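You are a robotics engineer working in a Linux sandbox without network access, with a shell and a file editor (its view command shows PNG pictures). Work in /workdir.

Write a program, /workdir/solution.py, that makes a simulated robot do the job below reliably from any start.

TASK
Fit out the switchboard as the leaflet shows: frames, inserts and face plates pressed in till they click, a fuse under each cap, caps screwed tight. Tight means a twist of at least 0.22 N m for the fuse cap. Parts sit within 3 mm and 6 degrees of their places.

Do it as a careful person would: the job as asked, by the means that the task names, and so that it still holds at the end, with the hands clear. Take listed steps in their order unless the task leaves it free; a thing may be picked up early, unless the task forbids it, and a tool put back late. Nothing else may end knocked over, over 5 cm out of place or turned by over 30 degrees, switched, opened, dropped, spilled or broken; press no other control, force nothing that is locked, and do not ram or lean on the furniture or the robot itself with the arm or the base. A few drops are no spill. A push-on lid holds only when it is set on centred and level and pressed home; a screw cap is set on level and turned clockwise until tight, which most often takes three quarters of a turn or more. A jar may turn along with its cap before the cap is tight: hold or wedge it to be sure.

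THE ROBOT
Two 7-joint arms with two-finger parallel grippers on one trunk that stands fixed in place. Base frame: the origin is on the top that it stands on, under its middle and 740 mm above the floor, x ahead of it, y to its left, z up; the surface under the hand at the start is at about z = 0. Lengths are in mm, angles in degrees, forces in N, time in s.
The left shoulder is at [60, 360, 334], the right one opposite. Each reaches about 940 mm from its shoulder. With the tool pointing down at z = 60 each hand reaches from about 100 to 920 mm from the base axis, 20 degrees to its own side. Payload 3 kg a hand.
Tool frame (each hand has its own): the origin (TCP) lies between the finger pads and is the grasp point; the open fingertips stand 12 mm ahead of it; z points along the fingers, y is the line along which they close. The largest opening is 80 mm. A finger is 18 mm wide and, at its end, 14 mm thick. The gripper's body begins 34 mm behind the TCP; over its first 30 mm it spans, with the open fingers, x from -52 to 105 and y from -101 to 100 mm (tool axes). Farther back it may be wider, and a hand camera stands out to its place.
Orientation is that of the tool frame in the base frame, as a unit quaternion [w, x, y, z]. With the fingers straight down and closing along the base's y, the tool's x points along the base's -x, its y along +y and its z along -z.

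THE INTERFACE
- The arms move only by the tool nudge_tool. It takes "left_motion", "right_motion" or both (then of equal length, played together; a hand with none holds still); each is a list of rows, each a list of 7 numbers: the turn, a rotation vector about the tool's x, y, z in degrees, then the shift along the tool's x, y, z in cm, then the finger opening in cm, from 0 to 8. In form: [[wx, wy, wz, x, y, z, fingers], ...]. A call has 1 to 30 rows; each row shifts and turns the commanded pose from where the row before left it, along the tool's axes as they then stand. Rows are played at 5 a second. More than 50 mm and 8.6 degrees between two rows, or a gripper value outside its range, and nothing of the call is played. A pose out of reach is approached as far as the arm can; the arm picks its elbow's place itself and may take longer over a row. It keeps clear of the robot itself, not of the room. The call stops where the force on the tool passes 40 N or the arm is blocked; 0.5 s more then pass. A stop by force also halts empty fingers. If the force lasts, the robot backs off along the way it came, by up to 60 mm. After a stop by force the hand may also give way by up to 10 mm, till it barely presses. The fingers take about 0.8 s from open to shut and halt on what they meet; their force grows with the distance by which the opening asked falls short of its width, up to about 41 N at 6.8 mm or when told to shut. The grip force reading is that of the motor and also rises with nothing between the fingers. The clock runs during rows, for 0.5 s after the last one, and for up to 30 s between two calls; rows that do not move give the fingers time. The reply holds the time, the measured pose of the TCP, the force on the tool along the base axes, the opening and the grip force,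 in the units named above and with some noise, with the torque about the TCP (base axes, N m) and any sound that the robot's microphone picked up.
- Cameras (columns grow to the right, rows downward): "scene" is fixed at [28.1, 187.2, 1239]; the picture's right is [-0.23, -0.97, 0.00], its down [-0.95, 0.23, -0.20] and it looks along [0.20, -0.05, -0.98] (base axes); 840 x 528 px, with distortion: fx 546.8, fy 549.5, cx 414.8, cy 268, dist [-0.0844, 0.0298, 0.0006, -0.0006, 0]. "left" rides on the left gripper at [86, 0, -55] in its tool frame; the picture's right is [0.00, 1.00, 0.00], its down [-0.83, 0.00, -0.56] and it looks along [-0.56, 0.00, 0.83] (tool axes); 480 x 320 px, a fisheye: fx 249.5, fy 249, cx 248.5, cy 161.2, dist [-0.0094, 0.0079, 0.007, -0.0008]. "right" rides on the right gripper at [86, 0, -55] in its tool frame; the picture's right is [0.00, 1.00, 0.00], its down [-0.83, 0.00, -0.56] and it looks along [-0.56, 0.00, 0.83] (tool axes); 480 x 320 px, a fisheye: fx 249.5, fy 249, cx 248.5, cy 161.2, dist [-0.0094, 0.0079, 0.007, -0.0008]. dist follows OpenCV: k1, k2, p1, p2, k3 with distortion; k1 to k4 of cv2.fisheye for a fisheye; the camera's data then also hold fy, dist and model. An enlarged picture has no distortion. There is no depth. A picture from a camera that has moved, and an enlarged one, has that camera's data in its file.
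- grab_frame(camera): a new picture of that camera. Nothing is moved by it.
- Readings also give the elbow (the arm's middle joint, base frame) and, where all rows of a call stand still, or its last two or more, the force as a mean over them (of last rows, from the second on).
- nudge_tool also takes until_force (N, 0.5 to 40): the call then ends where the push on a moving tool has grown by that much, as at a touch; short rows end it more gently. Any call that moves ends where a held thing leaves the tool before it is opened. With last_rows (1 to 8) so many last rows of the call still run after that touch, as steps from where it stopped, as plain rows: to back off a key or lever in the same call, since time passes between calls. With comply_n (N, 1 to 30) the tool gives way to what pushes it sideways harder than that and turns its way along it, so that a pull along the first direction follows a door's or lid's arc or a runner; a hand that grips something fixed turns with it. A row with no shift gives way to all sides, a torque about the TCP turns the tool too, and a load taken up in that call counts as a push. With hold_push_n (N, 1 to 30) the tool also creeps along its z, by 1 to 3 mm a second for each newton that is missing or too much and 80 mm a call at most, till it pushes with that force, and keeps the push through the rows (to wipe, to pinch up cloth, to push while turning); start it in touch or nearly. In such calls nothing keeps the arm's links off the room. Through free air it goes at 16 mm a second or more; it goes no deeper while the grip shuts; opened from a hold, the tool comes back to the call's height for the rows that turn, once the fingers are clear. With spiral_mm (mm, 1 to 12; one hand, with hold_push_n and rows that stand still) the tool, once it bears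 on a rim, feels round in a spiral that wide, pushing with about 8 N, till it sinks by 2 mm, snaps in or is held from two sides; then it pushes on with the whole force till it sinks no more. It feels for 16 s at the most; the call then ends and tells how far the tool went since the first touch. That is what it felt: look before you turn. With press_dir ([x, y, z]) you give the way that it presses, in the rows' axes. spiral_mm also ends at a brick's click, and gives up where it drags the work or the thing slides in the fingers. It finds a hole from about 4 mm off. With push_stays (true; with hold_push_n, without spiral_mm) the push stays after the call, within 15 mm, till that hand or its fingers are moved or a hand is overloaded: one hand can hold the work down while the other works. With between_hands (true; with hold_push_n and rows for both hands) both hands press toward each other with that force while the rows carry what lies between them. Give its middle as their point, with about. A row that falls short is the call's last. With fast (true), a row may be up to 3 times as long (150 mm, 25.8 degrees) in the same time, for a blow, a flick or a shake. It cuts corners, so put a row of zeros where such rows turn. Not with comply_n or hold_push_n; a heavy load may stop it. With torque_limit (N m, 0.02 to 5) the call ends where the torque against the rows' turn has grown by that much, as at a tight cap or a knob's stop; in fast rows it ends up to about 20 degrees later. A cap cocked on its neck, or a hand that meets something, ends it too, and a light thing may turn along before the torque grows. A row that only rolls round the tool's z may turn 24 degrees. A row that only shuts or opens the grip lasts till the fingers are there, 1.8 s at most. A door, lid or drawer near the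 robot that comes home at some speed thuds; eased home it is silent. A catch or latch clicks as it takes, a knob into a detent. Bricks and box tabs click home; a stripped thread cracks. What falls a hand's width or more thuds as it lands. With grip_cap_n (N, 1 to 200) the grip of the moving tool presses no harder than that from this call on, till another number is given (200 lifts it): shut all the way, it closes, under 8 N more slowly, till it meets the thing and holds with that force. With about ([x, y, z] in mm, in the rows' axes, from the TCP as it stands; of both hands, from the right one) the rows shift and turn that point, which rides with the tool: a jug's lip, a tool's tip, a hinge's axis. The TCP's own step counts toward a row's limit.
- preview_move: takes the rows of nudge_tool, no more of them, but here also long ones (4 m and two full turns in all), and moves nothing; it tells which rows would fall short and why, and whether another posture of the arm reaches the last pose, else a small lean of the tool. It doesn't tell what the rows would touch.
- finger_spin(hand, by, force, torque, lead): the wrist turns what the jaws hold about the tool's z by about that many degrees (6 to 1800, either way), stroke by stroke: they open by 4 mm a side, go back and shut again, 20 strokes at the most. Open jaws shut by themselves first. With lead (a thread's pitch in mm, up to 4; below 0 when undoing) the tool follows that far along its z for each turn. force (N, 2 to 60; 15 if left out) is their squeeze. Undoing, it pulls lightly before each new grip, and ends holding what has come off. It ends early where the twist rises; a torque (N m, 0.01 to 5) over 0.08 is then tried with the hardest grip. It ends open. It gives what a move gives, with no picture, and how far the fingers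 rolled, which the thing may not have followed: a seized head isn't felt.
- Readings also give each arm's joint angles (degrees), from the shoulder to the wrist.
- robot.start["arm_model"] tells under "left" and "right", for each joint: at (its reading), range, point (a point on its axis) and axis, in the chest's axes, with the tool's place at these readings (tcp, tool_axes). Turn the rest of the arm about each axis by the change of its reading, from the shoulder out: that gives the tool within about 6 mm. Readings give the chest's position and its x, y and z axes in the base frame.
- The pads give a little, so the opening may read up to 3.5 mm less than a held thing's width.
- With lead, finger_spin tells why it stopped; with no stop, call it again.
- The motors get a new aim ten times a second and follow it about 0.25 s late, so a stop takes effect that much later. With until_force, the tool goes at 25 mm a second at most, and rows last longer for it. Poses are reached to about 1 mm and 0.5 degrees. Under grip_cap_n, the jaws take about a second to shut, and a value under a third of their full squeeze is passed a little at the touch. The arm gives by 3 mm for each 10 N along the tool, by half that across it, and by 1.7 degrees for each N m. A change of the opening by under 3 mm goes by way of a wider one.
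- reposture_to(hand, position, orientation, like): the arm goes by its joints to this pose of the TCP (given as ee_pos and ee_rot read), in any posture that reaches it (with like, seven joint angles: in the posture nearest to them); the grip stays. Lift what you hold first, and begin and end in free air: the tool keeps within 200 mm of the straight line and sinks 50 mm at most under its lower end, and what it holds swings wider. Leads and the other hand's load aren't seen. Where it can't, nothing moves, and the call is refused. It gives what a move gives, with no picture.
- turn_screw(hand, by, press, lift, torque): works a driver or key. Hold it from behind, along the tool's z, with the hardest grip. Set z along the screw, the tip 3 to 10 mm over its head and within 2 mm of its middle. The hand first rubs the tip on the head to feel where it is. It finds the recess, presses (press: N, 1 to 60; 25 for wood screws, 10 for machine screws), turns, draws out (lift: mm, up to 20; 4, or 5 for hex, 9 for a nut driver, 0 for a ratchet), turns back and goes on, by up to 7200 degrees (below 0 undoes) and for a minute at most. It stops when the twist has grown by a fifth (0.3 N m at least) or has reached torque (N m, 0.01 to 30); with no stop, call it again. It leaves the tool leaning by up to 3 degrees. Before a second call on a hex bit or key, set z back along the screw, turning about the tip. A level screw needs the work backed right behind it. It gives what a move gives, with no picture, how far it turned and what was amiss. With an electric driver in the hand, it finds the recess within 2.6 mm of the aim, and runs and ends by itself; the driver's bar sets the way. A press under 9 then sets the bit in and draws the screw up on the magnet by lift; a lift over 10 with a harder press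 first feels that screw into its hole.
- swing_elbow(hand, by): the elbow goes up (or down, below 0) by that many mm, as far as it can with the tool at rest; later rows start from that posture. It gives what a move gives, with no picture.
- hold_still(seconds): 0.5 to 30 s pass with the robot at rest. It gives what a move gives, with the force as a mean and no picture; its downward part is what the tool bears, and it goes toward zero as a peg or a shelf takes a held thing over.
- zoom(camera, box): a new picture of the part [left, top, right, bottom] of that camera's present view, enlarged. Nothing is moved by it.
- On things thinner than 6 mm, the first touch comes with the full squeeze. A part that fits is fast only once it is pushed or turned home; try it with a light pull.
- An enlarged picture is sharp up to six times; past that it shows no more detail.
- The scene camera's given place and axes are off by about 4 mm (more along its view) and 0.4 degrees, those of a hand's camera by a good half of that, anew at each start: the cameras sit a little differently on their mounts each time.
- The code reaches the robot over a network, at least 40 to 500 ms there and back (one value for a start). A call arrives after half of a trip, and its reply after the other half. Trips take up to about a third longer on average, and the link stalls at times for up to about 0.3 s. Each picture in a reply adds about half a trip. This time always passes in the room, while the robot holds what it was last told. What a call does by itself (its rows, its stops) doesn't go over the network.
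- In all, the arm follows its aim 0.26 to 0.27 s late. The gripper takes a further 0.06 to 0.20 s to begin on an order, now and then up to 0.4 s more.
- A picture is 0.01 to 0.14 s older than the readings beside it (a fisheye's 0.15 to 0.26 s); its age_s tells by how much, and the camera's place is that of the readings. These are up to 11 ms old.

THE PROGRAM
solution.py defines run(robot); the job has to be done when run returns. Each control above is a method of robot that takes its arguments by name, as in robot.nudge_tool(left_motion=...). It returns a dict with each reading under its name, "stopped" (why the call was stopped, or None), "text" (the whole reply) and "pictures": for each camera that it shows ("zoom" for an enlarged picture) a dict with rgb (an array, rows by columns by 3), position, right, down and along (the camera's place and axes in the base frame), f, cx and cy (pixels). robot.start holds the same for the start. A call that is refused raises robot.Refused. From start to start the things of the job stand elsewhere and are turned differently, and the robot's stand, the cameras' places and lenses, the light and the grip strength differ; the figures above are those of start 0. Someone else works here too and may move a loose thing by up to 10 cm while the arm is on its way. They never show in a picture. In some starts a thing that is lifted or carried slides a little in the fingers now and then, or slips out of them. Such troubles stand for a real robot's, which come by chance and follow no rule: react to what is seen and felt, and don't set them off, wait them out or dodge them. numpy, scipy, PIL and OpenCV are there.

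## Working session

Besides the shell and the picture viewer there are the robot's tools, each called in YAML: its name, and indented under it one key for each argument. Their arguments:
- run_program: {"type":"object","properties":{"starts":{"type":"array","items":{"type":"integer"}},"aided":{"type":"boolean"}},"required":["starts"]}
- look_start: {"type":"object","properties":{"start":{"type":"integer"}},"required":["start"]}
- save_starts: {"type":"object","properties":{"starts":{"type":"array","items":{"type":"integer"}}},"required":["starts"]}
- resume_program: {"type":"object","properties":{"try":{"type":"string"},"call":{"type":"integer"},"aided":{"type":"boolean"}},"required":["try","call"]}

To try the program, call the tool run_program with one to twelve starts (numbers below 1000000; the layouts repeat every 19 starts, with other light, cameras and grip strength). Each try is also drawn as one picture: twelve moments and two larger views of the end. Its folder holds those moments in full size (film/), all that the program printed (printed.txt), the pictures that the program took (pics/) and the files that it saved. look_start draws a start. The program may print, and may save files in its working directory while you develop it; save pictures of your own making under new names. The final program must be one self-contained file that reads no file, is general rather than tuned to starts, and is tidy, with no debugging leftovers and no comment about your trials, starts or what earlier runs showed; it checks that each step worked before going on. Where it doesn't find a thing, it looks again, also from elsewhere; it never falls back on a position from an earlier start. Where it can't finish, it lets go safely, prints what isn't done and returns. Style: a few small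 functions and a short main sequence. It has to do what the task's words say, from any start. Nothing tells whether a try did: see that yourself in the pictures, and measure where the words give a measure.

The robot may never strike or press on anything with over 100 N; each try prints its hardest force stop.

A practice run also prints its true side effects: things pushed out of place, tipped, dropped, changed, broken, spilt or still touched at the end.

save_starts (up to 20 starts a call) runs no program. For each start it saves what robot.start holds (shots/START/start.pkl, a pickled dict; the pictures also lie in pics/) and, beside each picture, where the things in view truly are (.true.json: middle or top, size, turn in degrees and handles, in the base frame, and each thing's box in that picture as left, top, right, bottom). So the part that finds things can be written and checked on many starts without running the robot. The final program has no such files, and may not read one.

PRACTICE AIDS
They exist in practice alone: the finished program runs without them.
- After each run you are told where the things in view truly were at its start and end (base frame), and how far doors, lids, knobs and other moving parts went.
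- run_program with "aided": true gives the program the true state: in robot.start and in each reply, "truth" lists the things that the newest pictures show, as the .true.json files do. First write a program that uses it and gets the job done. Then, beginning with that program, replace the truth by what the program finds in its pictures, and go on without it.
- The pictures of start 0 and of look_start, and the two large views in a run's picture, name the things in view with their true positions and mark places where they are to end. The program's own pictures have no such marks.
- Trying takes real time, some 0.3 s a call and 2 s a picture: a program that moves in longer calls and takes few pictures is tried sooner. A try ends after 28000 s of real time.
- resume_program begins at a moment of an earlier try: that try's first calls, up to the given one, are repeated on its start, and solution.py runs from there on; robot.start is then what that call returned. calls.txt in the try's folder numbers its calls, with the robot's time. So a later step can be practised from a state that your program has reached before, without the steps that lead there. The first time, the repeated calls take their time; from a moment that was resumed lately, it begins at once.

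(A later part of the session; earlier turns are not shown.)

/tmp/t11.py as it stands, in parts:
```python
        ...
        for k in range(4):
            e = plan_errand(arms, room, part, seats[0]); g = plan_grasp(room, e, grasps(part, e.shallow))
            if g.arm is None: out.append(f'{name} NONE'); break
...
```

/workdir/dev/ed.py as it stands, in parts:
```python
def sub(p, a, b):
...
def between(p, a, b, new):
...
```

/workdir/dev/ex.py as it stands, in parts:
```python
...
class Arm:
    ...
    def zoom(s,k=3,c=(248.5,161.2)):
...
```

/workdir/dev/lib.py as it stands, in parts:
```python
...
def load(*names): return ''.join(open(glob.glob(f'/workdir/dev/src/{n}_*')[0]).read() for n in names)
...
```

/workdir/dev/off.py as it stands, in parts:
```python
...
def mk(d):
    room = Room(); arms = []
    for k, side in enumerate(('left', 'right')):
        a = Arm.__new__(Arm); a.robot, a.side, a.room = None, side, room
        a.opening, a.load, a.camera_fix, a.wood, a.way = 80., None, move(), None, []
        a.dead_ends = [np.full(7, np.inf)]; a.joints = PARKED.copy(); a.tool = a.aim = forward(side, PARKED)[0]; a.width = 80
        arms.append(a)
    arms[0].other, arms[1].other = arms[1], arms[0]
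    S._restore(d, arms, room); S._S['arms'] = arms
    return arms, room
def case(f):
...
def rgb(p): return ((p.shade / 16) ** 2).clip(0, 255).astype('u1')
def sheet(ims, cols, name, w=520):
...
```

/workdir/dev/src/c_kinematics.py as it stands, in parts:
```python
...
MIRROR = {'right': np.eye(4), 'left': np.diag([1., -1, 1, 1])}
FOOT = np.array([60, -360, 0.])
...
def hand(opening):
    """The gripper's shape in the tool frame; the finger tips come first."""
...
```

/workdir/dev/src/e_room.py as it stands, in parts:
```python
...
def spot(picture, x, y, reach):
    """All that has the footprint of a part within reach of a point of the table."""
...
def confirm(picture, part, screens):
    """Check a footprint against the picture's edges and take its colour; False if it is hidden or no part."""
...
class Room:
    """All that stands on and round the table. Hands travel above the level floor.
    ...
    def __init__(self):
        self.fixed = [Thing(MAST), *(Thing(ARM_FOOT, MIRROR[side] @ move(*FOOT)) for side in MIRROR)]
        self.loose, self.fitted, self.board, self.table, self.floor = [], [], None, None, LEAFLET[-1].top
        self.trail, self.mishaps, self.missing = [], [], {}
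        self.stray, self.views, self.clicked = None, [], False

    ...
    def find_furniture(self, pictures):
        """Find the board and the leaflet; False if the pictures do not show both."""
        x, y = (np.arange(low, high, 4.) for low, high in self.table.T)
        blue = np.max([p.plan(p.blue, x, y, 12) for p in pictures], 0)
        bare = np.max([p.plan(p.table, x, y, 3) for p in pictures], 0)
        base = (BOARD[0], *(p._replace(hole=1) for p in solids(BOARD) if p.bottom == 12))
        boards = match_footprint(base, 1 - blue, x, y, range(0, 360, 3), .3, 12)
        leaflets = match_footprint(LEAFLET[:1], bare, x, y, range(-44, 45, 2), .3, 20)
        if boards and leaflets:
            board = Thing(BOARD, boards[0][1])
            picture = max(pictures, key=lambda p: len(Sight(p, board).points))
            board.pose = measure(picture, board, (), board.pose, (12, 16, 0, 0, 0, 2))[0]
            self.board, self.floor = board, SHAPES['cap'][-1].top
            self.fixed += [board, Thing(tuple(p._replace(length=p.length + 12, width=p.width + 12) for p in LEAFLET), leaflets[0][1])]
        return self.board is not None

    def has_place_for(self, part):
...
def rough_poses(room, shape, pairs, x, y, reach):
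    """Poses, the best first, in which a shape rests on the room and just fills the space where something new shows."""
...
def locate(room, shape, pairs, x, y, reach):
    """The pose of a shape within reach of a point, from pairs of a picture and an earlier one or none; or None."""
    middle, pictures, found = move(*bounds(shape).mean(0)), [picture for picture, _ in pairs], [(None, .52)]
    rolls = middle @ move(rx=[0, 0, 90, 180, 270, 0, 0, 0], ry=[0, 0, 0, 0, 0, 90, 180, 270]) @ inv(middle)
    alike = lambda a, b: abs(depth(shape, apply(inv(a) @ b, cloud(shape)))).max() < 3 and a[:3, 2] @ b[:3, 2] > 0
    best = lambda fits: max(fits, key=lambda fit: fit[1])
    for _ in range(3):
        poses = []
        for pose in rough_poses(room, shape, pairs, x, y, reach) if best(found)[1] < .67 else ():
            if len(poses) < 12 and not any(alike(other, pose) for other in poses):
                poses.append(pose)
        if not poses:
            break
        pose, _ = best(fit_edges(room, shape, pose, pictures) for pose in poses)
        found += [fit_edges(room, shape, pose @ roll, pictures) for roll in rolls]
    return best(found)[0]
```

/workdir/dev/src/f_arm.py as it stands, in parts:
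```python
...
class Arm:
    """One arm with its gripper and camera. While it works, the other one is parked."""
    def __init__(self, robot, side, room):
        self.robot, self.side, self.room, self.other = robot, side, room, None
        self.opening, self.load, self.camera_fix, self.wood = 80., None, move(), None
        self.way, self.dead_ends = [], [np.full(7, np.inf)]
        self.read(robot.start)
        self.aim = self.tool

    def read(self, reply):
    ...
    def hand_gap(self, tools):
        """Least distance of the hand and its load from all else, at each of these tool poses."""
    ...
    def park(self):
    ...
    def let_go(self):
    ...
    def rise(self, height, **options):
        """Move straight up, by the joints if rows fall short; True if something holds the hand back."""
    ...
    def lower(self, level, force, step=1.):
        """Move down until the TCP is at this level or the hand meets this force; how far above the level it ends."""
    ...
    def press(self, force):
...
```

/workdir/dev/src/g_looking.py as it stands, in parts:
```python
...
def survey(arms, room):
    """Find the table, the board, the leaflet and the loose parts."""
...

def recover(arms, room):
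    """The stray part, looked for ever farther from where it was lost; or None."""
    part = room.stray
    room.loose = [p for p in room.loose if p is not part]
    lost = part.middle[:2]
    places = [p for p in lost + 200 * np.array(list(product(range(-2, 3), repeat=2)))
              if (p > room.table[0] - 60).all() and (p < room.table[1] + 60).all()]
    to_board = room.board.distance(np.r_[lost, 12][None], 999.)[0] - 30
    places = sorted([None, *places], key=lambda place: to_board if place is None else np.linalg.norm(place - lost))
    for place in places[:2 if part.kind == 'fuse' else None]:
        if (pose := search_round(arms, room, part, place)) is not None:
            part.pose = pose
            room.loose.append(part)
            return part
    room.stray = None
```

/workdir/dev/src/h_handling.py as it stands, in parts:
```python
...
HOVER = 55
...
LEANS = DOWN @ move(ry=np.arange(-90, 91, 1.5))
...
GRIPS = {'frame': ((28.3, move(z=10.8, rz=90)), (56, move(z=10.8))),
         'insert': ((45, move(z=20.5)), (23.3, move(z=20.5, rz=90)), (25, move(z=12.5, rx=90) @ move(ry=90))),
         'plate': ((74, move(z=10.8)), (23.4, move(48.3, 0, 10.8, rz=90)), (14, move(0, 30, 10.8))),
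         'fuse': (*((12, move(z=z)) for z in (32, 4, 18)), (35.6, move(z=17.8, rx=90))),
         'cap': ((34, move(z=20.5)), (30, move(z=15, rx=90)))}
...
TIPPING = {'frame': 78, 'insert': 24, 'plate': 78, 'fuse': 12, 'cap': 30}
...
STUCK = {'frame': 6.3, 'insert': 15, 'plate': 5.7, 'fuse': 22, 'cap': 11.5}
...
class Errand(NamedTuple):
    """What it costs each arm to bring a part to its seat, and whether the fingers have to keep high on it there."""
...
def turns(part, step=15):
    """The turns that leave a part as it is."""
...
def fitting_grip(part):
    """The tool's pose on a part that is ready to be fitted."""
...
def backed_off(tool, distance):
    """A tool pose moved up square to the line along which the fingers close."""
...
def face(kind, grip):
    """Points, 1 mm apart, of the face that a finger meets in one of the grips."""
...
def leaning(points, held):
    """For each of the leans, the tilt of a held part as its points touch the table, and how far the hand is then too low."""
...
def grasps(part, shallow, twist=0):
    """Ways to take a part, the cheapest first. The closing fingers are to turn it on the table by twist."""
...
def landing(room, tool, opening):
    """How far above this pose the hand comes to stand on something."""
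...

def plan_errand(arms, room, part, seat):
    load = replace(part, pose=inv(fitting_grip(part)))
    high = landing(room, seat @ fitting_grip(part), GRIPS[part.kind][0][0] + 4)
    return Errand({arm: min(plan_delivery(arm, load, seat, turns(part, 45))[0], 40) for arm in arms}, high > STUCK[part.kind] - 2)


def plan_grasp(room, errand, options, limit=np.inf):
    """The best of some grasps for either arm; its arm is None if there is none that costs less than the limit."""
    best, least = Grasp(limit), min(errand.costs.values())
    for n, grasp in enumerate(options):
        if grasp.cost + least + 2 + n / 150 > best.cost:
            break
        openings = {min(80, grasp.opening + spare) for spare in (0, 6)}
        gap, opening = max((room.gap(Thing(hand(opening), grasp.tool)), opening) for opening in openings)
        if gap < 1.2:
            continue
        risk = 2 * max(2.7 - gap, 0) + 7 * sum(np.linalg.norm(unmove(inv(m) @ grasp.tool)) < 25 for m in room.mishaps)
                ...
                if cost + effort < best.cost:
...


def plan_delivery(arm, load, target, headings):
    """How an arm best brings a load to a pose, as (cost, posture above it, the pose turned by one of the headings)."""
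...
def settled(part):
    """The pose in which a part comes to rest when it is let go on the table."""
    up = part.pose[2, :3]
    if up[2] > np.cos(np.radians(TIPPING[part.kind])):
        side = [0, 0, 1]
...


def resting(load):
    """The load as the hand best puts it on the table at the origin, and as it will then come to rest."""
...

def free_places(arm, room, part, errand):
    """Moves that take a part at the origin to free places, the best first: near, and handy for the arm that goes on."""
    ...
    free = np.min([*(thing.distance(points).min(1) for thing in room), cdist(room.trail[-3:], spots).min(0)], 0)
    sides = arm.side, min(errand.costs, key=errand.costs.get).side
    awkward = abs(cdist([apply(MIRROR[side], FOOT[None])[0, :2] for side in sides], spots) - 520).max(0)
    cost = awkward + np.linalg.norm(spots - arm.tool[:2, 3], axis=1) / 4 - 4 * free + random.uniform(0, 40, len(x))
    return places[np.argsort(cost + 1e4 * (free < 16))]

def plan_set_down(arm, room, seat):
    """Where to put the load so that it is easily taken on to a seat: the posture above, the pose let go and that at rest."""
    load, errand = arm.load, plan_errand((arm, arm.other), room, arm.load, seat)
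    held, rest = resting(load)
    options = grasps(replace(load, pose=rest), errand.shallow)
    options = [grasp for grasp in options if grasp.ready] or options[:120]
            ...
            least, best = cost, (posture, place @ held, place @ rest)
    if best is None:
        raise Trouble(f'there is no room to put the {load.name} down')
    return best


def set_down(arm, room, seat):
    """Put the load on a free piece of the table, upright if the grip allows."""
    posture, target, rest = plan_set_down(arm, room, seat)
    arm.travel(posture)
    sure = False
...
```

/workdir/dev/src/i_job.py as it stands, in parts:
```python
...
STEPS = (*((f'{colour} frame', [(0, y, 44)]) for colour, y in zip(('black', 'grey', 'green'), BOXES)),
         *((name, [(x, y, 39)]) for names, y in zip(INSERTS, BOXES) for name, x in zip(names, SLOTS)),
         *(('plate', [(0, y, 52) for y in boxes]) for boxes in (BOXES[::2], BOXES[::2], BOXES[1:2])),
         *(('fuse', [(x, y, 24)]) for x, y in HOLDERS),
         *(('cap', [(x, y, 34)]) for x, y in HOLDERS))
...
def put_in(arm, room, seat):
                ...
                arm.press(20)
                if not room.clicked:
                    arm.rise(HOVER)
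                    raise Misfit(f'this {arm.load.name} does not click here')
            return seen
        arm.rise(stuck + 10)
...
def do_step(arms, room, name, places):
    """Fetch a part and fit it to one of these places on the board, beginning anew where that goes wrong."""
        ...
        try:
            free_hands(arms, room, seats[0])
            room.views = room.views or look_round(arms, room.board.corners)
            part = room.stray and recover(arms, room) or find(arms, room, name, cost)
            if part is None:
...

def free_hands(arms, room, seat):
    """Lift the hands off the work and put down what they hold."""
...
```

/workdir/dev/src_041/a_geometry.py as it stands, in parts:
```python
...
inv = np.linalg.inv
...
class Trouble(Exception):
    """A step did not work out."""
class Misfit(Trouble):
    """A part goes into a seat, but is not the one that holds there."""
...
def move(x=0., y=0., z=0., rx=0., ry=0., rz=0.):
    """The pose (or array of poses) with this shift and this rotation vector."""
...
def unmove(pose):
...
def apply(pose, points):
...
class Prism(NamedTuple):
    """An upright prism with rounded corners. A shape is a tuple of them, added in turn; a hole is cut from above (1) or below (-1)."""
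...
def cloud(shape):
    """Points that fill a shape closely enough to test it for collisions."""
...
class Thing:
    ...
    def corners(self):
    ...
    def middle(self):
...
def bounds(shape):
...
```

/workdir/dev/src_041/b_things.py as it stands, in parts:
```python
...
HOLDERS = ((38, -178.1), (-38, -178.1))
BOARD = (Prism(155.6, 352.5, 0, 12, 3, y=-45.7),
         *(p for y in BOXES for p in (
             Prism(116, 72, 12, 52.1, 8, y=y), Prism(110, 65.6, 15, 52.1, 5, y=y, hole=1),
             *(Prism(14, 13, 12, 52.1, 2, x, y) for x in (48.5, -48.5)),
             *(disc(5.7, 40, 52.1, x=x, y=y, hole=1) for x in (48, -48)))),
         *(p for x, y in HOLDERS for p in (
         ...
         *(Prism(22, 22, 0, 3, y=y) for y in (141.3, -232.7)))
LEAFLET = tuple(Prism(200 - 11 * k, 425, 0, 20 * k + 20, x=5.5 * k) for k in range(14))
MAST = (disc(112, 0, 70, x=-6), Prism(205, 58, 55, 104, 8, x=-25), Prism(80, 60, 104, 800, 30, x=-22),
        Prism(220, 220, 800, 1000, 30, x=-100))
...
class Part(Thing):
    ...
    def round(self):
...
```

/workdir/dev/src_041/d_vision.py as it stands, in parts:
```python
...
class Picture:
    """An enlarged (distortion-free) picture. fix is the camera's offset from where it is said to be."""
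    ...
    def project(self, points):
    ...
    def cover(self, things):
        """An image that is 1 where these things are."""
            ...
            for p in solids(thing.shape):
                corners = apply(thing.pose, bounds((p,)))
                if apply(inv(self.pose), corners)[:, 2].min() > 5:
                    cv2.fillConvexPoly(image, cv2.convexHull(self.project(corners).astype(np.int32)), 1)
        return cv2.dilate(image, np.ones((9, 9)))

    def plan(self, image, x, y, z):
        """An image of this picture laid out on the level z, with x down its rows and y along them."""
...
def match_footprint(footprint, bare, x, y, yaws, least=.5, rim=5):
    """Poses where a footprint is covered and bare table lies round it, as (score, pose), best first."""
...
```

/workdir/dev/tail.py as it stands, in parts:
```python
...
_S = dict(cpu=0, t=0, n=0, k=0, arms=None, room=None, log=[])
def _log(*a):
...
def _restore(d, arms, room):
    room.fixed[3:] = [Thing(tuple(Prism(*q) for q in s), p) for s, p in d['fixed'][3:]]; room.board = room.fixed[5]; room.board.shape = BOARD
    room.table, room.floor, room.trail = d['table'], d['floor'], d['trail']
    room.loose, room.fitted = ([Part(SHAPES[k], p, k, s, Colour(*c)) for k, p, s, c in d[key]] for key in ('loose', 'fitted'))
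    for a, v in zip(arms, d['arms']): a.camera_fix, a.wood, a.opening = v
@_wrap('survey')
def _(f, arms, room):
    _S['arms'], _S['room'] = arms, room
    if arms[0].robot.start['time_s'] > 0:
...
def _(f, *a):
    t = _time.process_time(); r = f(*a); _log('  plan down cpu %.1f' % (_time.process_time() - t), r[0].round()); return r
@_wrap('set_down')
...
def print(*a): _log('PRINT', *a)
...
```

```bash
cd /workdir; cp -r dev/src dev/src_046; cat dev/ed.py; PYTHONPATH=dev python - <<'E'
from ed import *
sub('b', "LEAFLET = tuple(Prism(200 - 11 * k, 425, 0, 20 * k + 20, x=5.5 * k) for k in range(14))\n",
"""# The leaflet's footprint and height, and a block that holds it when its front is put on the leaflet's sloping face.
LEAFLET = (Prism(200, 425, 0, 280),)
SLOPE = Thing((Prism(177, 440, 0, 344, x=88.5),), move(-102, ry=29))
""")
sub('e', "LEAFLET[-1].top", "LEAFLET[0].top")
sub('e', "match_footprint(LEAFLET[:1], bare", "match_footprint(LEAFLET, bare")
sub('e', "self.fixed += [board, Thing(tuple(p._replace(length=p.length + 12, width=p.width + 12) for p in LEAFLET), leaflets[0][1])]",
 "self.fixed += [board, replace(SLOPE, pose=leaflets[0][1] @ SLOPE.pose)]")
sub('g', '''def recover(arms, room):
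    """The stray part, looked for ever farther from where it was lost; or None."""
    part = room.stray
''', '''def recover(arms, room, tries=None):
    """The stray part, looked for ever farther from where it was lost; or None."""
    part = room.missing[room.stray.name] = room.stray
''')
sub('g', "places[:2 if part.kind == 'fuse' else None]", "places[:tries]")
sub('i', "room.stray and recover(arms, room) or find", "room.stray and recover(arms, room, 2 if name == 'fuse' else None) or find")
E
sed -i "s/^def _(f, arms, room):\n    _S\['ref'\] = None; _log('RECOVER'/XX/" dev/tail.py
python - <<'E'
s=open('/workdir/dev/tail.py').read()
s=s.replace("""def _(f, arms, room):
    _S['ref'] = None; _log('RECOVER', room.stray.name, unmove(room.stray.pose).round(1)); p = f(arms, room);""","""def _(f, arms, room, *a):
    _S['ref'] = None; _log('RECOVER', room.stray.name, unmove(room.stray.pose).round(1)); p = f(arms, room, *a);""")
s=s.replace("room.board.shape = BOARD\n","room.board.shape = BOARD\n    if len(room.fixed[6].shape) > 1: room.fixed[6] = replace(SLOPE, pose=room.fixed[6].pose @ SLOPE.pose)\n")
open('/workdir/dev/tail.py','w').write(s)
E
dev/build; cat > /tmp/a1.py <<'E'
from off import *
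arms, room, part, pairs, (x,y,r) = case('046_start82/rough986.pkl')
for k in range(3):
    t=time.time(); ps=rough_poses(room, part.shape, pairs, x,y,r); print(len(ps), [Thing(part.shape,p).middle.round() for p in ps[:3]], time.time()-t)
pose=locate(room, part.shape, pairs, 563,81,43); print(pose is not None and (Thing(part.shape,pose).middle, pose[:3,2]))
for p,_ in pairs:
    print([(q.kind,q.middle.round(),round(float(q.score),2), confirm(p,q,[]), round(float(q.score),2)) for q in spot(p,563,81,40) if room.has_place_for(q)])
part.pose=pose; room.loose.append(part)
seat = room.board.pose @ move(*HOLDERS[1],24)
errand = plan_errand(arms, room, part, seat); t=time.time()
g = plan_grasp(room, errand, grasps(part, errand.shallow)); print(g.cost, g.arm and (g.arm.side, g.width, g.tool[:3,2], g.tool[:3,3]), time.time()-t)
E
dev/py /tmp/a1.py
```

```text
def sub(p, a, b):
    import glob
    f = glob.glob('/workdir/dev/src/' + p + '*')[0] if p[0] != '/' else p
    s = open(f).read(); assert s.count(a) == 1, (s.count(a), a); open(f, 'w').write(s.replace(a, b))
def between(p, a, b, new):
    import glob
    f = glob.glob('/workdir/dev/src/' + p + '*')[0] if p[0] != '/' else p
    s = open(f).read(); i = s.index(a); j = s.index(b, i) if b else len(s); open(f, 'w').write(s[:i] + new + s[j:])
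1836 solution.py
141 [array([573.,  73.,  19.]), array([573.,  72.,  20.]), array([573.,  72.,  20.])] 4.681187629699707
132 [array([571.,  85.,  20.]), array([573.,  72.,  18.]), array([572.,  72.,  21.])] 4.052572011947632
132 [array([572.,  71.,  20.]), array([572.,  85.,  20.]), array([611., 248.,  86.])] 4.9311816692352295
(array([563.65,  79.74,  10.59]), array([-0.2 ,  0.92,  0.33]))
[('fuse', array([563.,  79.,   6.]), 0.56, np.True_, 0.37)]
[('fuse', array([565.,  77.,   6.]), 0.57, np.True_, 0.39)]
[('fuse', array([565.,  83.,   6.]), 0.55, np.True_, 0.39)]
inf None 6.220637321472168
```

```bash
cd /workdir; PYTHONPATH=dev python - <<'E'
from ed import *
sub('d', """                corners = apply(thing.pose, bounds((p,)))
                if apply(inv(self.pose), corners)[:, 2].min() > 5:
                    cv2.fillConvexPoly(image, cv2.convexHull(self.project(corners).astype(np.int32)), 1)
""", """                corners = apply(thing.pose, bounds((p,)))
                points = np.linspace(corners[:, None], corners, 9).reshape(-1, 3)
                points = points[apply(inv(self.pose), points)[:, 2] > 20]
                if len(points):
                    cv2.fillConvexPoly(image, cv2.convexHull(self.project(points).astype(np.int32)), 1)
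""")
E
dev/build; cat >> /tmp/a1.py <<'E'
part.pose=move(563,63,6,rx=-90)
g = plan_grasp(room, errand, grasps(part, errand.shallow)); print(g.cost, g.arm and (g.arm.side, g.width, g.tool[:3,2], g.tool[:3,3]), time.time()-t)
for g in grasps(part, errand.shallow):
    gap=room.gap(Thing(hand(g.opening), g.tool)) if g.width>30 else -9
    if gap>-3: print('%.1f'%g.cost, g.tool[:3,2], g.tool[:3,3], '%.1f'%gap, '%.1f'%room.gap(Thing(hand(g.opening), backed_off(g.tool,27))))
sheet([p.cover(room)*.5+.5*rgb(p).mean(-1)/255 for p,_ in pairs],3,'/tmp/s.png',400)
E
dev/py /tmp/a1.py | head -30
```

```text
1838 solution.py
255 [array([571.,  84.,  21.]), array([571.,  84.,  21.]), array([571.,  83.,  20.])] 5.08103609085083
256 [array([571.,  84.,  20.]), array([572.,  73.,  22.]), array([573.,  72.,  23.])] 3.7970006465911865
256 [array([572.,  84.,  22.]), array([571.,  83.,  22.]), array([571.,  84.,  22.])] 3.8965516090393066
(array([569.65,  86.24,  20.8 ]), array([-0.38,  0.1 , -0.92]))
[('fuse', array([563.,  79.,   6.]), 0.56, np.True_, 0.37)]
[('fuse', array([565.,  77.,   6.]), 0.57, np.True_, 0.39)]
[('fuse', array([565.,  83.,   6.]), 0.55, np.True_, 0.39)]
31.976986579892458 ('right', 12, array([ 0.5 ,  0.09, -0.86]), array([568.37,  84.34,  38.65])) 2.218334913253784
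74.8183181730795 ('left', 35.6, array([ 0.26, -0.  , -0.97]), array([557.19,  80.8 ,  15.91])) 3.4668526649475098
66.8 [ 0.26 -0.   -0.97] [562.02  80.8   15.91] -0.3 12.8
67.7 [ 0.5  -0.   -0.87] [561.1   80.8   16.85] 0.6 13.7
67.7 [ 0.5  -0.   -0.87] [561.1   80.8   16.85] 0.8 13.9
68.0 [ 0.26 -0.   -0.97] [557.19  80.8   15.91] 2.7 17.0
68.0 [ 0.26 -0.   -0.97] [562.02  80.8   19.41] 1.4 14.5
68.1 [ 0.38 -0.   -0.92] [561.55  80.8   16.51] 0.2 13.3
68.1 [ 0.38 -0.   -0.92] [561.55  80.8   16.51] 0.2 13.3
68.5 [ 0.26 -0.   -0.97] [562.02  80.8   15.91] -0.3 12.8
68.5 [ 0.71 -0.   -0.71] [560.31  80.8   16.76] 2.3 15.4
68.5 [ 0.26 -0.   -0.97] [562.02  80.8   15.91] -0.3 12.8
68.8 [ 0.5  -0.   -0.87] [556.77  80.8   16.85] 2.7 17.7
68.8 [ 0.5  -0.   -0.87] [556.77  80.8   16.85] 2.7 17.5
68.9 [ 0.61 -0.   -0.79] [560.69  80.8   16.94] 1.5 14.6
68.9 [ 0.61 -0.   -0.79] [560.69  80.8   16.94] 1.5 14.6
69.2 [ 0.38 -0.   -0.92] [556.72  80.8   16.51] 2.7 17.5
69.2 [ 0.38 -0.   -0.92] [557.22  80.8   16.51] 2.7 17.0
69.3 [ 0.5  -0.   -0.87] [561.1   80.8   16.85] 0.6 13.7
69.3 [ 0.5  -0.   -0.87] [561.1   80.8   16.85] 0.8 13.9
69.3 [ 0.5  -0.   -0.87] [561.1   80.8   16.85] 0.8 13.9
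69.3 [ 0.5  -0.   -0.87] [561.1   80.8   16.85] 0.6 13.7
69.6 [ 0.26 -0.   -0.97] [557.02  80.8   15.91] 2.7 17.1Traceback (most recent call last):
  File "/tmp/a1.py", line 16, in <module>
    if gap>-3: print('%.1f'%g.cost, g.tool[:3,2], g.tool[:3,3], '%.1f'%gap, '%.1f'%room.gap(Thing(hand(g.opening), backed_off(g.tool,27))))
               ~~~~~^^^^^^^^^^^^^^^^^^^^^^^^^^^^^^^^^^^^^^^^^^^^^^^^^^^^^^^^^^^^^^^^^^^^^^^^^^^^^^^^^^^^^^^^^^^^^^^^^^^^^^^^^^^^^^^^^^^^^^^
BrokenPipeError: [Errno 32] Broken pipe
```

View /tmp/s.png

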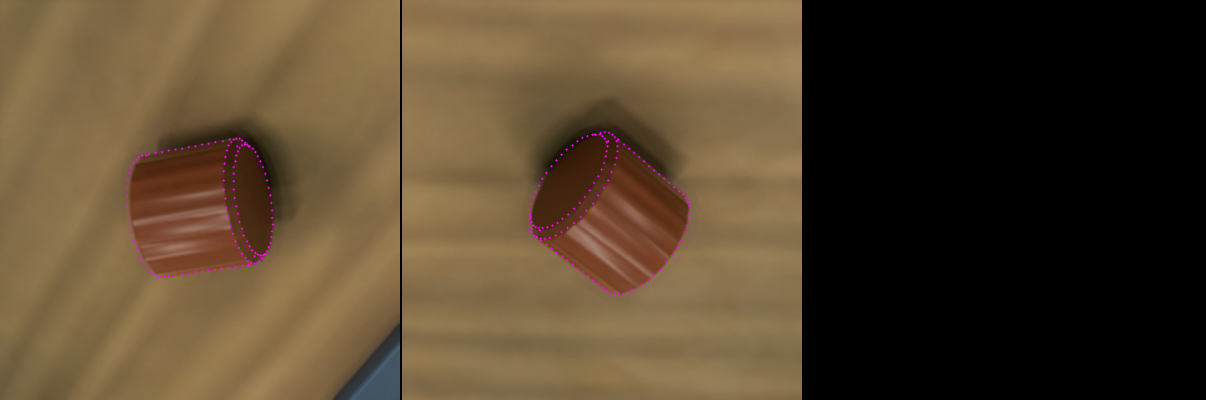

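```bash
cd /workdir; cat > /tmp/a1.py <<'E'
from off import *
arms, room, part, pairs, (x,y,r) = case('046_start82/rough986.pkl')
sheet([p.cover(room)*.5+.5*rgb(p).mean(-1)/255 for p,_ in pairs],3,'/tmp/s.png',500)
E
dev/py /tmp/a1.py
```

```text
(no output)
```

View /tmp/s.png

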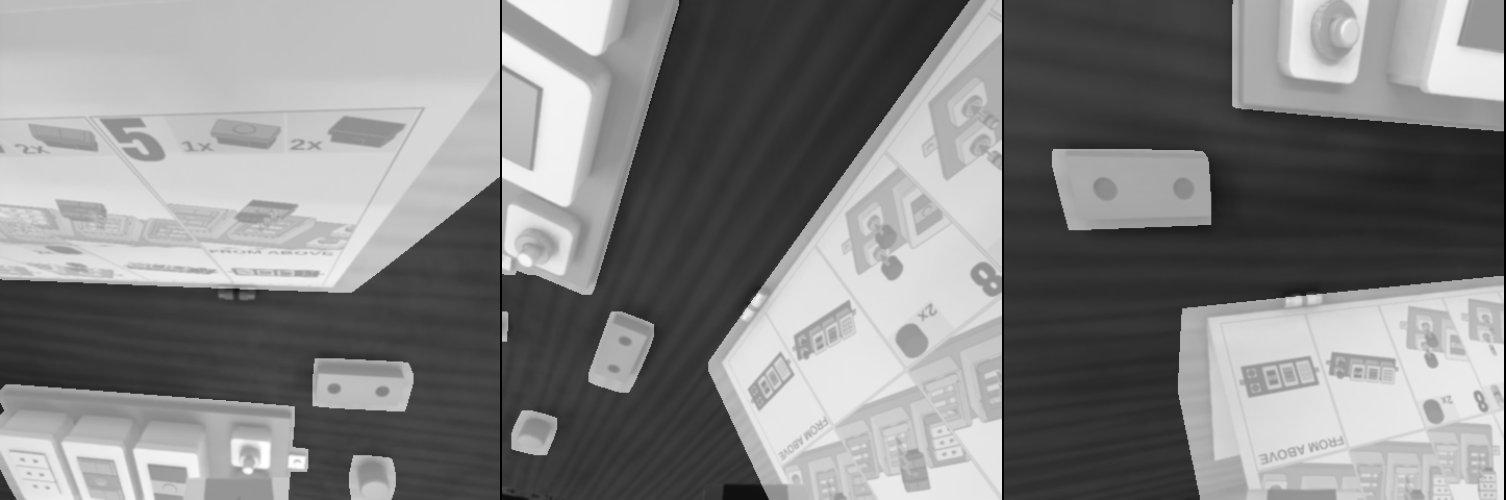

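```bash
cd /workdir; cat > /tmp/a1.py <<'E'
from off import *
import json
arms, room, part, pairs, (x,y,r) = case('046_start82/rough986.pkl')
for f in sorted(glob.glob('/workdir/runs/046_start82/pics/9*zoom.json')):
    d=json.load(open(f)); d=d.get('zoom',d)
    print(f[-13:], np.round(d['position']), end='; ')
E
dev/py /tmp/a1.py; ls runs/046_start82/pics | wc -l; cat runs/046_start82/pics/928_zoom.json | head -c 600
```

```text
901_zoom.json [564. 196. 307.]; 905_zoom.json [303. 415. 307.]; 907_zoom.json [303. -25. 307.]; 909_zoom.json [470. 182. 350.]; 913_zoom.json [556. 183. 146.]; 928_zoom.json [563. 196. 307.]; 932_zoom.json [304. 415. 306.]; 934_zoom.json [303. -24. 307.]; 937_zoom.json [616.  75. 306.]; 939_zoom.json [353. 295. 306.]; 942_zoom.json [ 282. -117.  307.]; 944_zoom.json [140.  27. 349.]; 948_zoom.json [183. 104. 145.]; 956_zoom.json [358. 147. 156.]; 971_zoom.json [565. 196. 307.]; 974_zoom.json [303. 416. 306.]; 976_zoom.json [303. -24. 307.]; 978_zoom.json [139.  28. 350.]; 981_zoom.json [441.  89. 420.]; 983_zoom.json [564.  80. 350.]; 985_zoom.json [660.  89. 420.]; 988_zoom.json [221.  89. 419.]; 990_zoom.json [  0.  89. 420.]; 993_zoom.json [ 221. -138.  419.]; 995_zoom.json [ 440. -138.  419.]; 998_zoom.json [  -0. -138.  420.]; 418
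{"position": [563.4, 196.4, 307.1], "right": [0.0074, -1.0, 0.0029], "down": [-0.6649, -0.0028, 0.747], "along": [-0.747, -0.0075, -0.6649], "f": 310.9, "cx": 242.9, "cy": 307.1, "age_s": 0.25}
```

```bash
cd /workdir; cat > /tmp/a1.py <<'E'
from off import *
import json
arms, room, part, pairs, (x,y,r) = case('046_start82/rough986.pkl')
ims=[]
for n in (981,983):
    f=f'/workdir/runs/046_start82/pics/{n}_zoom'
    d=json.load(open(f+'.json')); d['rgb']=cv2.imread(f+'.png')[...,::-1].copy()
    best=None
    for a in arms:
        p=Picture(d,a.camera_fix,Thing(hand(24)[:4],move(z=5000)),a.wood)
        print(n,a.side,[(q.kind,q.middle.round(),round(float(q.score),2), room.has_place_for(q), confirm(p,q,[]), round(float(q.score),2), np.round(q.colour[:3],2)) for q in spot(p,563,81,40)])
    u=p.project(np.array([[563,81,6.]]))[0].astype(int)
    sl=(slice(max(u[1]-50,0),u[1]+50), slice(max(u[0]-50,0),u[0]+50))
    ims+= [rgb(p)[sl], p.table[sl]]
sheet(ims,4,'/tmp/s.png',300)
E
dev/py /tmp/a1.py
```

```text
981 left [('fuse', array([561.,  71.,  18.]), 0.54, np.True_, np.False_, 0.27, array([-0.22, -0.04,  0.71], dtype=float32)), ('fuse', array([563.,  81.,   6.]), 0.61, np.True_, np.True_, 0.39, array([-0.14, -0.04,  0.72], dtype=float32))]
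981 right [('fuse', array([561.,  91.,  18.]), 0.56, np.True_, np.False_, 0.29, array([-0.22, -0.04,  0.66], dtype=float32)), ('fuse', array([561.,  71.,  18.]), 0.55, np.True_, np.False_, 0.28, array([-0.21, -0.03,  0.67], dtype=float32)), ('fuse', array([563.,  81.,   6.]), 0.6, np.True_, np.True_, 0.38, array([-0.1 , -0.03,  0.69], dtype=float32))]
983 left [('fuse', array([563.,  89.,  18.]), 0.6, np.True_, np.True_, 0.46, array([-0.23, -0.08,  0.6 ], dtype=float32)), ('fuse', array([563.,  69.,  18.]), 0.59, np.True_, np.True_, 0.45, array([-0.23, -0.08,  0.52], dtype=float32)), ('fuse', array([563.,  79.,   6.]), 0.63, np.True_, np.True_, 0.39, array([-0.13, -0.05,  0.46], dtype=float32))]
983 right [('fuse', array([565.,  69.,  18.]), 0.62, np.True_, np.True_, 0.46, array([-0.23, -0.1 ,  0.56], dtype=float32)), ('fuse', array([565.,  91.,  18.]), 0.61, np.True_, np.True_, 0.46, array([-0.22, -0.11,  0.58], dtype=float32)), ('fuse', array([565.,  81.,   6.]), 0.65, np.True_, np.True_, 0.41, array([-0.17, -0.05,  0.53], dtype=float32))]
```

View /tmp/s.png

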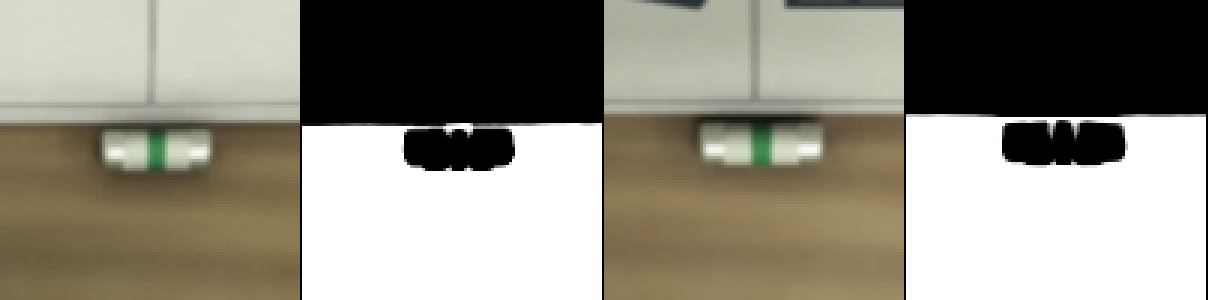

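```bash
cd /workdir; PYTHONPATH=dev python - <<'E'
from ed import *
# set-down: hard limit on the dip, margin on tipping, fall back on less lean
sub('h', "if up[2] > np.cos(np.radians(TIPPING[part.kind])):", "if up[2] > np.cos(np.radians(TIPPING[part.kind] + 4)):")
between('h', 'def resting(load):', 'def free_places', '''def resting(load, most):
    """The load as the hand, leaning by so much at most, best puts it down at the origin, and as it will then come to rest."""
    options = []
    for turn, dip in zip(LEANS, leaning(cloud(load.shape), load.pose)[1]):
        points = apply(turn, load.points)
        held = move(*-points.mean(0)[:2], -points[:, 2].min()) @ turn @ load.pose
        rest = settled(replace(load, pose=held))
        cost = 2000 * dip - 100 * rest[2, 2] + np.linalg.norm(unmove(inv(held) @ rest)[3:]) + 8 * turn[2, 2]
        options.append((cost, held, rest) if -turn[2, 2] > np.cos(np.radians(most + 1)) else (np.inf,))
    return min(options, key=lambda option: option[0])[1:]


''')
sub('h', '''def plan_set_down(arm, room, seat):
    """Where to put the load so that it is easily taken on to a seat: the posture above, the pose let go and that at rest."""
    load, errand = arm.load, plan_errand((arm, arm.other), room, arm.load, seat)
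    held, rest = resting(load)
''', '''def plan_set_down(arm, room, errand, lean):
    """Where to put the load so that it is easily taken on: the posture above, the pose let go and that at rest; or None."""
    load = arm.load
    held, rest = resting(load, lean)
''')
sub('h', '''    if best is None:
        raise Trouble(f'there is no room to put the {load.name} down')
    return best
''', '''    return best
''')
sub('h', '''def set_down(arm, room, seat):
    """Put the load on a free piece of the table, upright if the grip allows."""
    posture, target, rest = plan_set_down(arm, room, seat)
''', '''def set_down(arm, room, seats):
    """Put the load on a free piece of the table, upright if the grip allows."""
    errand = plan_errand((arm, arm.other), room, arm.load, seats)
    if not (plan := plan_set_down(arm, room, errand, 90) or plan_set_down(arm, room, errand, 30)):
        raise Trouble(f'there is no room to put the {arm.load.name} down')
    posture, target, rest = plan
''')
between('h', 'def plan_errand(', 'def plan_grasp', '''def plan_errand(arms, room, part, seats):
    """Close to its foot an arm is too stiff to feel a plate into place, so that costs more."""
    load, costs = replace(part, pose=inv(fitting_grip(part))), dict.fromkeys(arms, 0)
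    for arm, seat in product(arms, seats):
        cramped = max(380 - np.linalg.norm(seat[:2, 3] - arm.foot), 0) / 4 * (part.kind == 'plate')
        costs[arm] = np.clip(plan_delivery(arm, load, seat, turns(part, 45))[0] + cramped, costs[arm], 40)
    high = landing(room, seats[0] @ fitting_grip(part), GRIPS[part.kind][0][0] + 4)
    return Errand(costs, high > STUCK[part.kind] - 2)


''')
sub('h', '''    sides = arm.side, min(errand.costs, key=errand.costs.get).side
    awkward = abs(cdist([apply(MIRROR[side], FOOT[None])[0, :2] for side in sides], spots) - 520).max(0)
''', '''    awkward = abs(cdist([arm.foot, min(errand.costs, key=errand.costs.get).foot], spots) - 520).max(0)
''')
sub('f', "        self.opening, self.load,", "        self.foot = (MIRROR[side] @ move(*FOOT))[:2, 3]\n        self.opening, self.load,")
sub('i', "plan_errand(arms, room, part, seats[0])", "plan_errand(arms, room, part, seats)")
sub('i', "free_hands(arms, room, seats[0])", "free_hands(arms, room, seats)")
sub('i', '''                if not room.clicked:
                    arm.rise(HOVER)
                    raise Misfit(f'this {arm.load.name} does not click here')
''', '''                if not room.clicked and not arm.rise(HOVER):
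                    raise Misfit(f'this {arm.load.name} does not click here')
                if not room.clicked:
                    arm.press(20)
                    room.clicked = True
''')
between('i', 'def free_hands(', None, '''def free_hands(arms, room, seats):
    """Lift the hands off the work and put down what they hold."""
    for arm in arms:
        if arm.hand_gap(arm.tool) < 8 or room.stray and not arm.parked:
            arm.rise(HOVER)
        if arm.load:
            set_down(arm, room, seats)


def withdraw(arm, room):
    """Leave the work with an empty hand. A load that finds no better place is lowered onto what is under it."""
    if arm.load:
        with suppress(Trouble):
            free_hands([arm], room, [room.board.pose @ move(z=100)])
    if arm.load:
        arm.lower(0, 4, 8)
        arm.let_go()
    free_hands([arm], room, [])
    arm.park()


def run(robot):
    room, steps = Room(), list(STEPS)
    left, right = arms = Arm(robot, 'left', room), Arm(robot, 'right', room)
    left.other, right.other = right, left
    try:
        survey(arms, room)
        while steps:
            do_step(arms, room, *steps[0])
            steps.pop(0)
    except Trouble as why:
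        print(f'Stopped: {why}. Not fitted: {", ".join(name for name, _ in steps)}.')
    for arm in arms:
        with suppress(Trouble):
            withdraw(arm, room)
''')
sub('/workdir/dev/off.py', "a.robot, a.side, a.room = None, side, room", "a.robot, a.side, a.room = None, side, room; a.foot = (MIRROR[side] @ move(*FOOT))[:2, 3]")
sub('/workdir/dev/tail.py', "(_time.process_time() - t), r[0].round()); return r", "(_time.process_time() - t), r and r[0].round()); return r")
E
dev/build; cat /tmp/t11.py; cat /tmp/t8.py
```

```text
1857 solution.py
from off import *
for f in sorted(glob.glob('/workdir/runs/040_start*/state00.pkl'))[int(sys.argv[1])::2]:
    arms, room = mk(pickle.load(open(f, 'rb'))); out = []; room.trail = [np.zeros(2)]
    for name, places in STEPS:
        seats = [room.board.pose @ move(*p) for p in places]
        seats = [s for s in seats if not any(np.allclose(s, p.pose) for p in room.fitted)]
        c = [p for p in room.loose if p.name == name]
        if not c: continue
        part = c[0]
        for k in range(4):
            e = plan_errand(arms, room, part, seats[0]); g = plan_grasp(room, e, grasps(part, e.shallow))
            if g.arm is None: out.append(f'{name} NONE'); break
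            if g.ready: break
            a = g.arm; a.joints = g.posture; a.tool = a.aim = forward(a.side, a.joints)[0]; a.width = g.width - 1
            room.loose.remove(part); part.pose = g.held; a.load = part; t = time.time()
            q, held, part.pose = plan_set_down(a, room, seats[0]); gap = room.gap(Thing(part.shape, move(z=20) @ part.pose))
            out.append(f"{part.kind[0]}{k}{a.side[0]}({part.middle[0]:.0f},{part.middle[1]:.0f})/{time.time() - t:.0f}s")
            a.load = None; a.joints = PARKED.copy(); a.tool = a.aim = forward(a.side, a.joints)[0]; a.width = 80; room.loose.append(part)
        room.loose.remove(part); part.pose = seats[0]; room.fitted.append(part)
    print(f[23:25], *out, flush=True)
from off import *
rng = np.random.default_rng(int(sys.argv[2])); kind = sys.argv[1]
step = dict(frame=0, insert=3, plate=12, fuse=15, cap=17)[kind]
ATT = dict(insert=[move(ry=83), move(ry=-83), move(rx=180), move(rx=85)], fuse=[move(ry=90)], cap=[move(ry=90), move(rx=180)], frame=[move(rx=180)], plate=[move(rx=180)])[kind]
t0 = time.time(); res = []
tl = lambda p: np.degrees(np.arccos(np.clip(p[2, 2], -1, 1)))
while time.time() - t0 < float(sys.argv[3]):
    f = rng.choice(glob.glob('/workdir/runs/040_start*/state00.pkl')); arms, room = mk(pickle.load(open(f, 'rb'))); room.trail = [np.zeros(2)]
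    for name, places in STEPS[:step]:
        c = [p for p in room.loose if p.name == name]
        if c: room.loose.remove(c[0]); c[0].pose = room.board.pose @ move(*places[-1 if len(room.fitted) == 13 else 0]); room.fitted.append(c[0])
    seat = room.board.pose @ move(*STEPS[step][1][0])
    c = [p for p in room.loose if p.kind == kind]; part = c[rng.integers(len(c))]; room.loose.remove(part)
    for _ in range(200):
        a = rng.integers(len(ATT)); xy = part.middle[:2] + rng.uniform(0, 1) * (seat[:2, 3] - part.middle[:2]) + rng.normal(0, 50, 2)
        pose = move(*xy, rz=rng.uniform(0, 360)) @ ATT[a]; pose[2, 3] -= apply(pose, cloud(part.shape))[:, 2].min()
        if room.gap(Thing(part.shape, pose)) > .5: break
    part.pose = pose; room.loose.append(part); t = time.time()
    near = min(room.fixed + room.loose[:-1], key=lambda o: o.distance(part.points, 200.).min())
    out = [f'{f[23:25]} att{a} {part.middle[:2].round()} near {getattr(near, "kind", None) or room.fixed.index(near)} {near.distance(part.points, 200.).min():.0f}']
    for k in range(5):
        e = plan_errand(arms, room, part, seat)
        for tw in (0, 15, -15, 30, -30, 45, -45):
            g = plan_grasp(room, e, grasps(part, e.shallow, tw))
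            if g.arm: break
        if g.arm is None: out.append('NONE'); k = 5; break
        if g.ready: break
        a = g.arm; a.joints = g.posture; a.tool = a.aim = forward(a.side, a.joints)[0]; a.width = g.width - 1
        room.loose.remove(part); part.pose = g.held; a.load = part
        if kind == 'fuse' and part.pose[2, 2] > 0: part.pose = part.pose @ move(z=35.6, rx=180)
        try: q, held, rest = S.plan_set_down(a, room, seat)
        except Trouble: out.append('NOROOM'); k = 5; break
        way = a.route(q, 30) or a.route(q, 150)
        out.append(f"| w{g.width} tw{tw} c{g.cost:.0f} lean {180 - tl(g.tool):.0f}/{180 - tl(held @ inv(part.pose)):.0f} {tl(held):.0f}>{tl(rest):.0f}" + ('' if way else ' NOWAY'))
        part.pose = rest
        a.load = None; a.joints = PARKED.copy(); a.tool = a.aim = forward(a.side, a.joints)[0]; a.width = 80; room.loose.append(part)
    res.append(k); print(*out, '%.0fs' % (time.time() - t), flush=True)
print(kind, 'stages', np.bincount(res, minlength=6))
```

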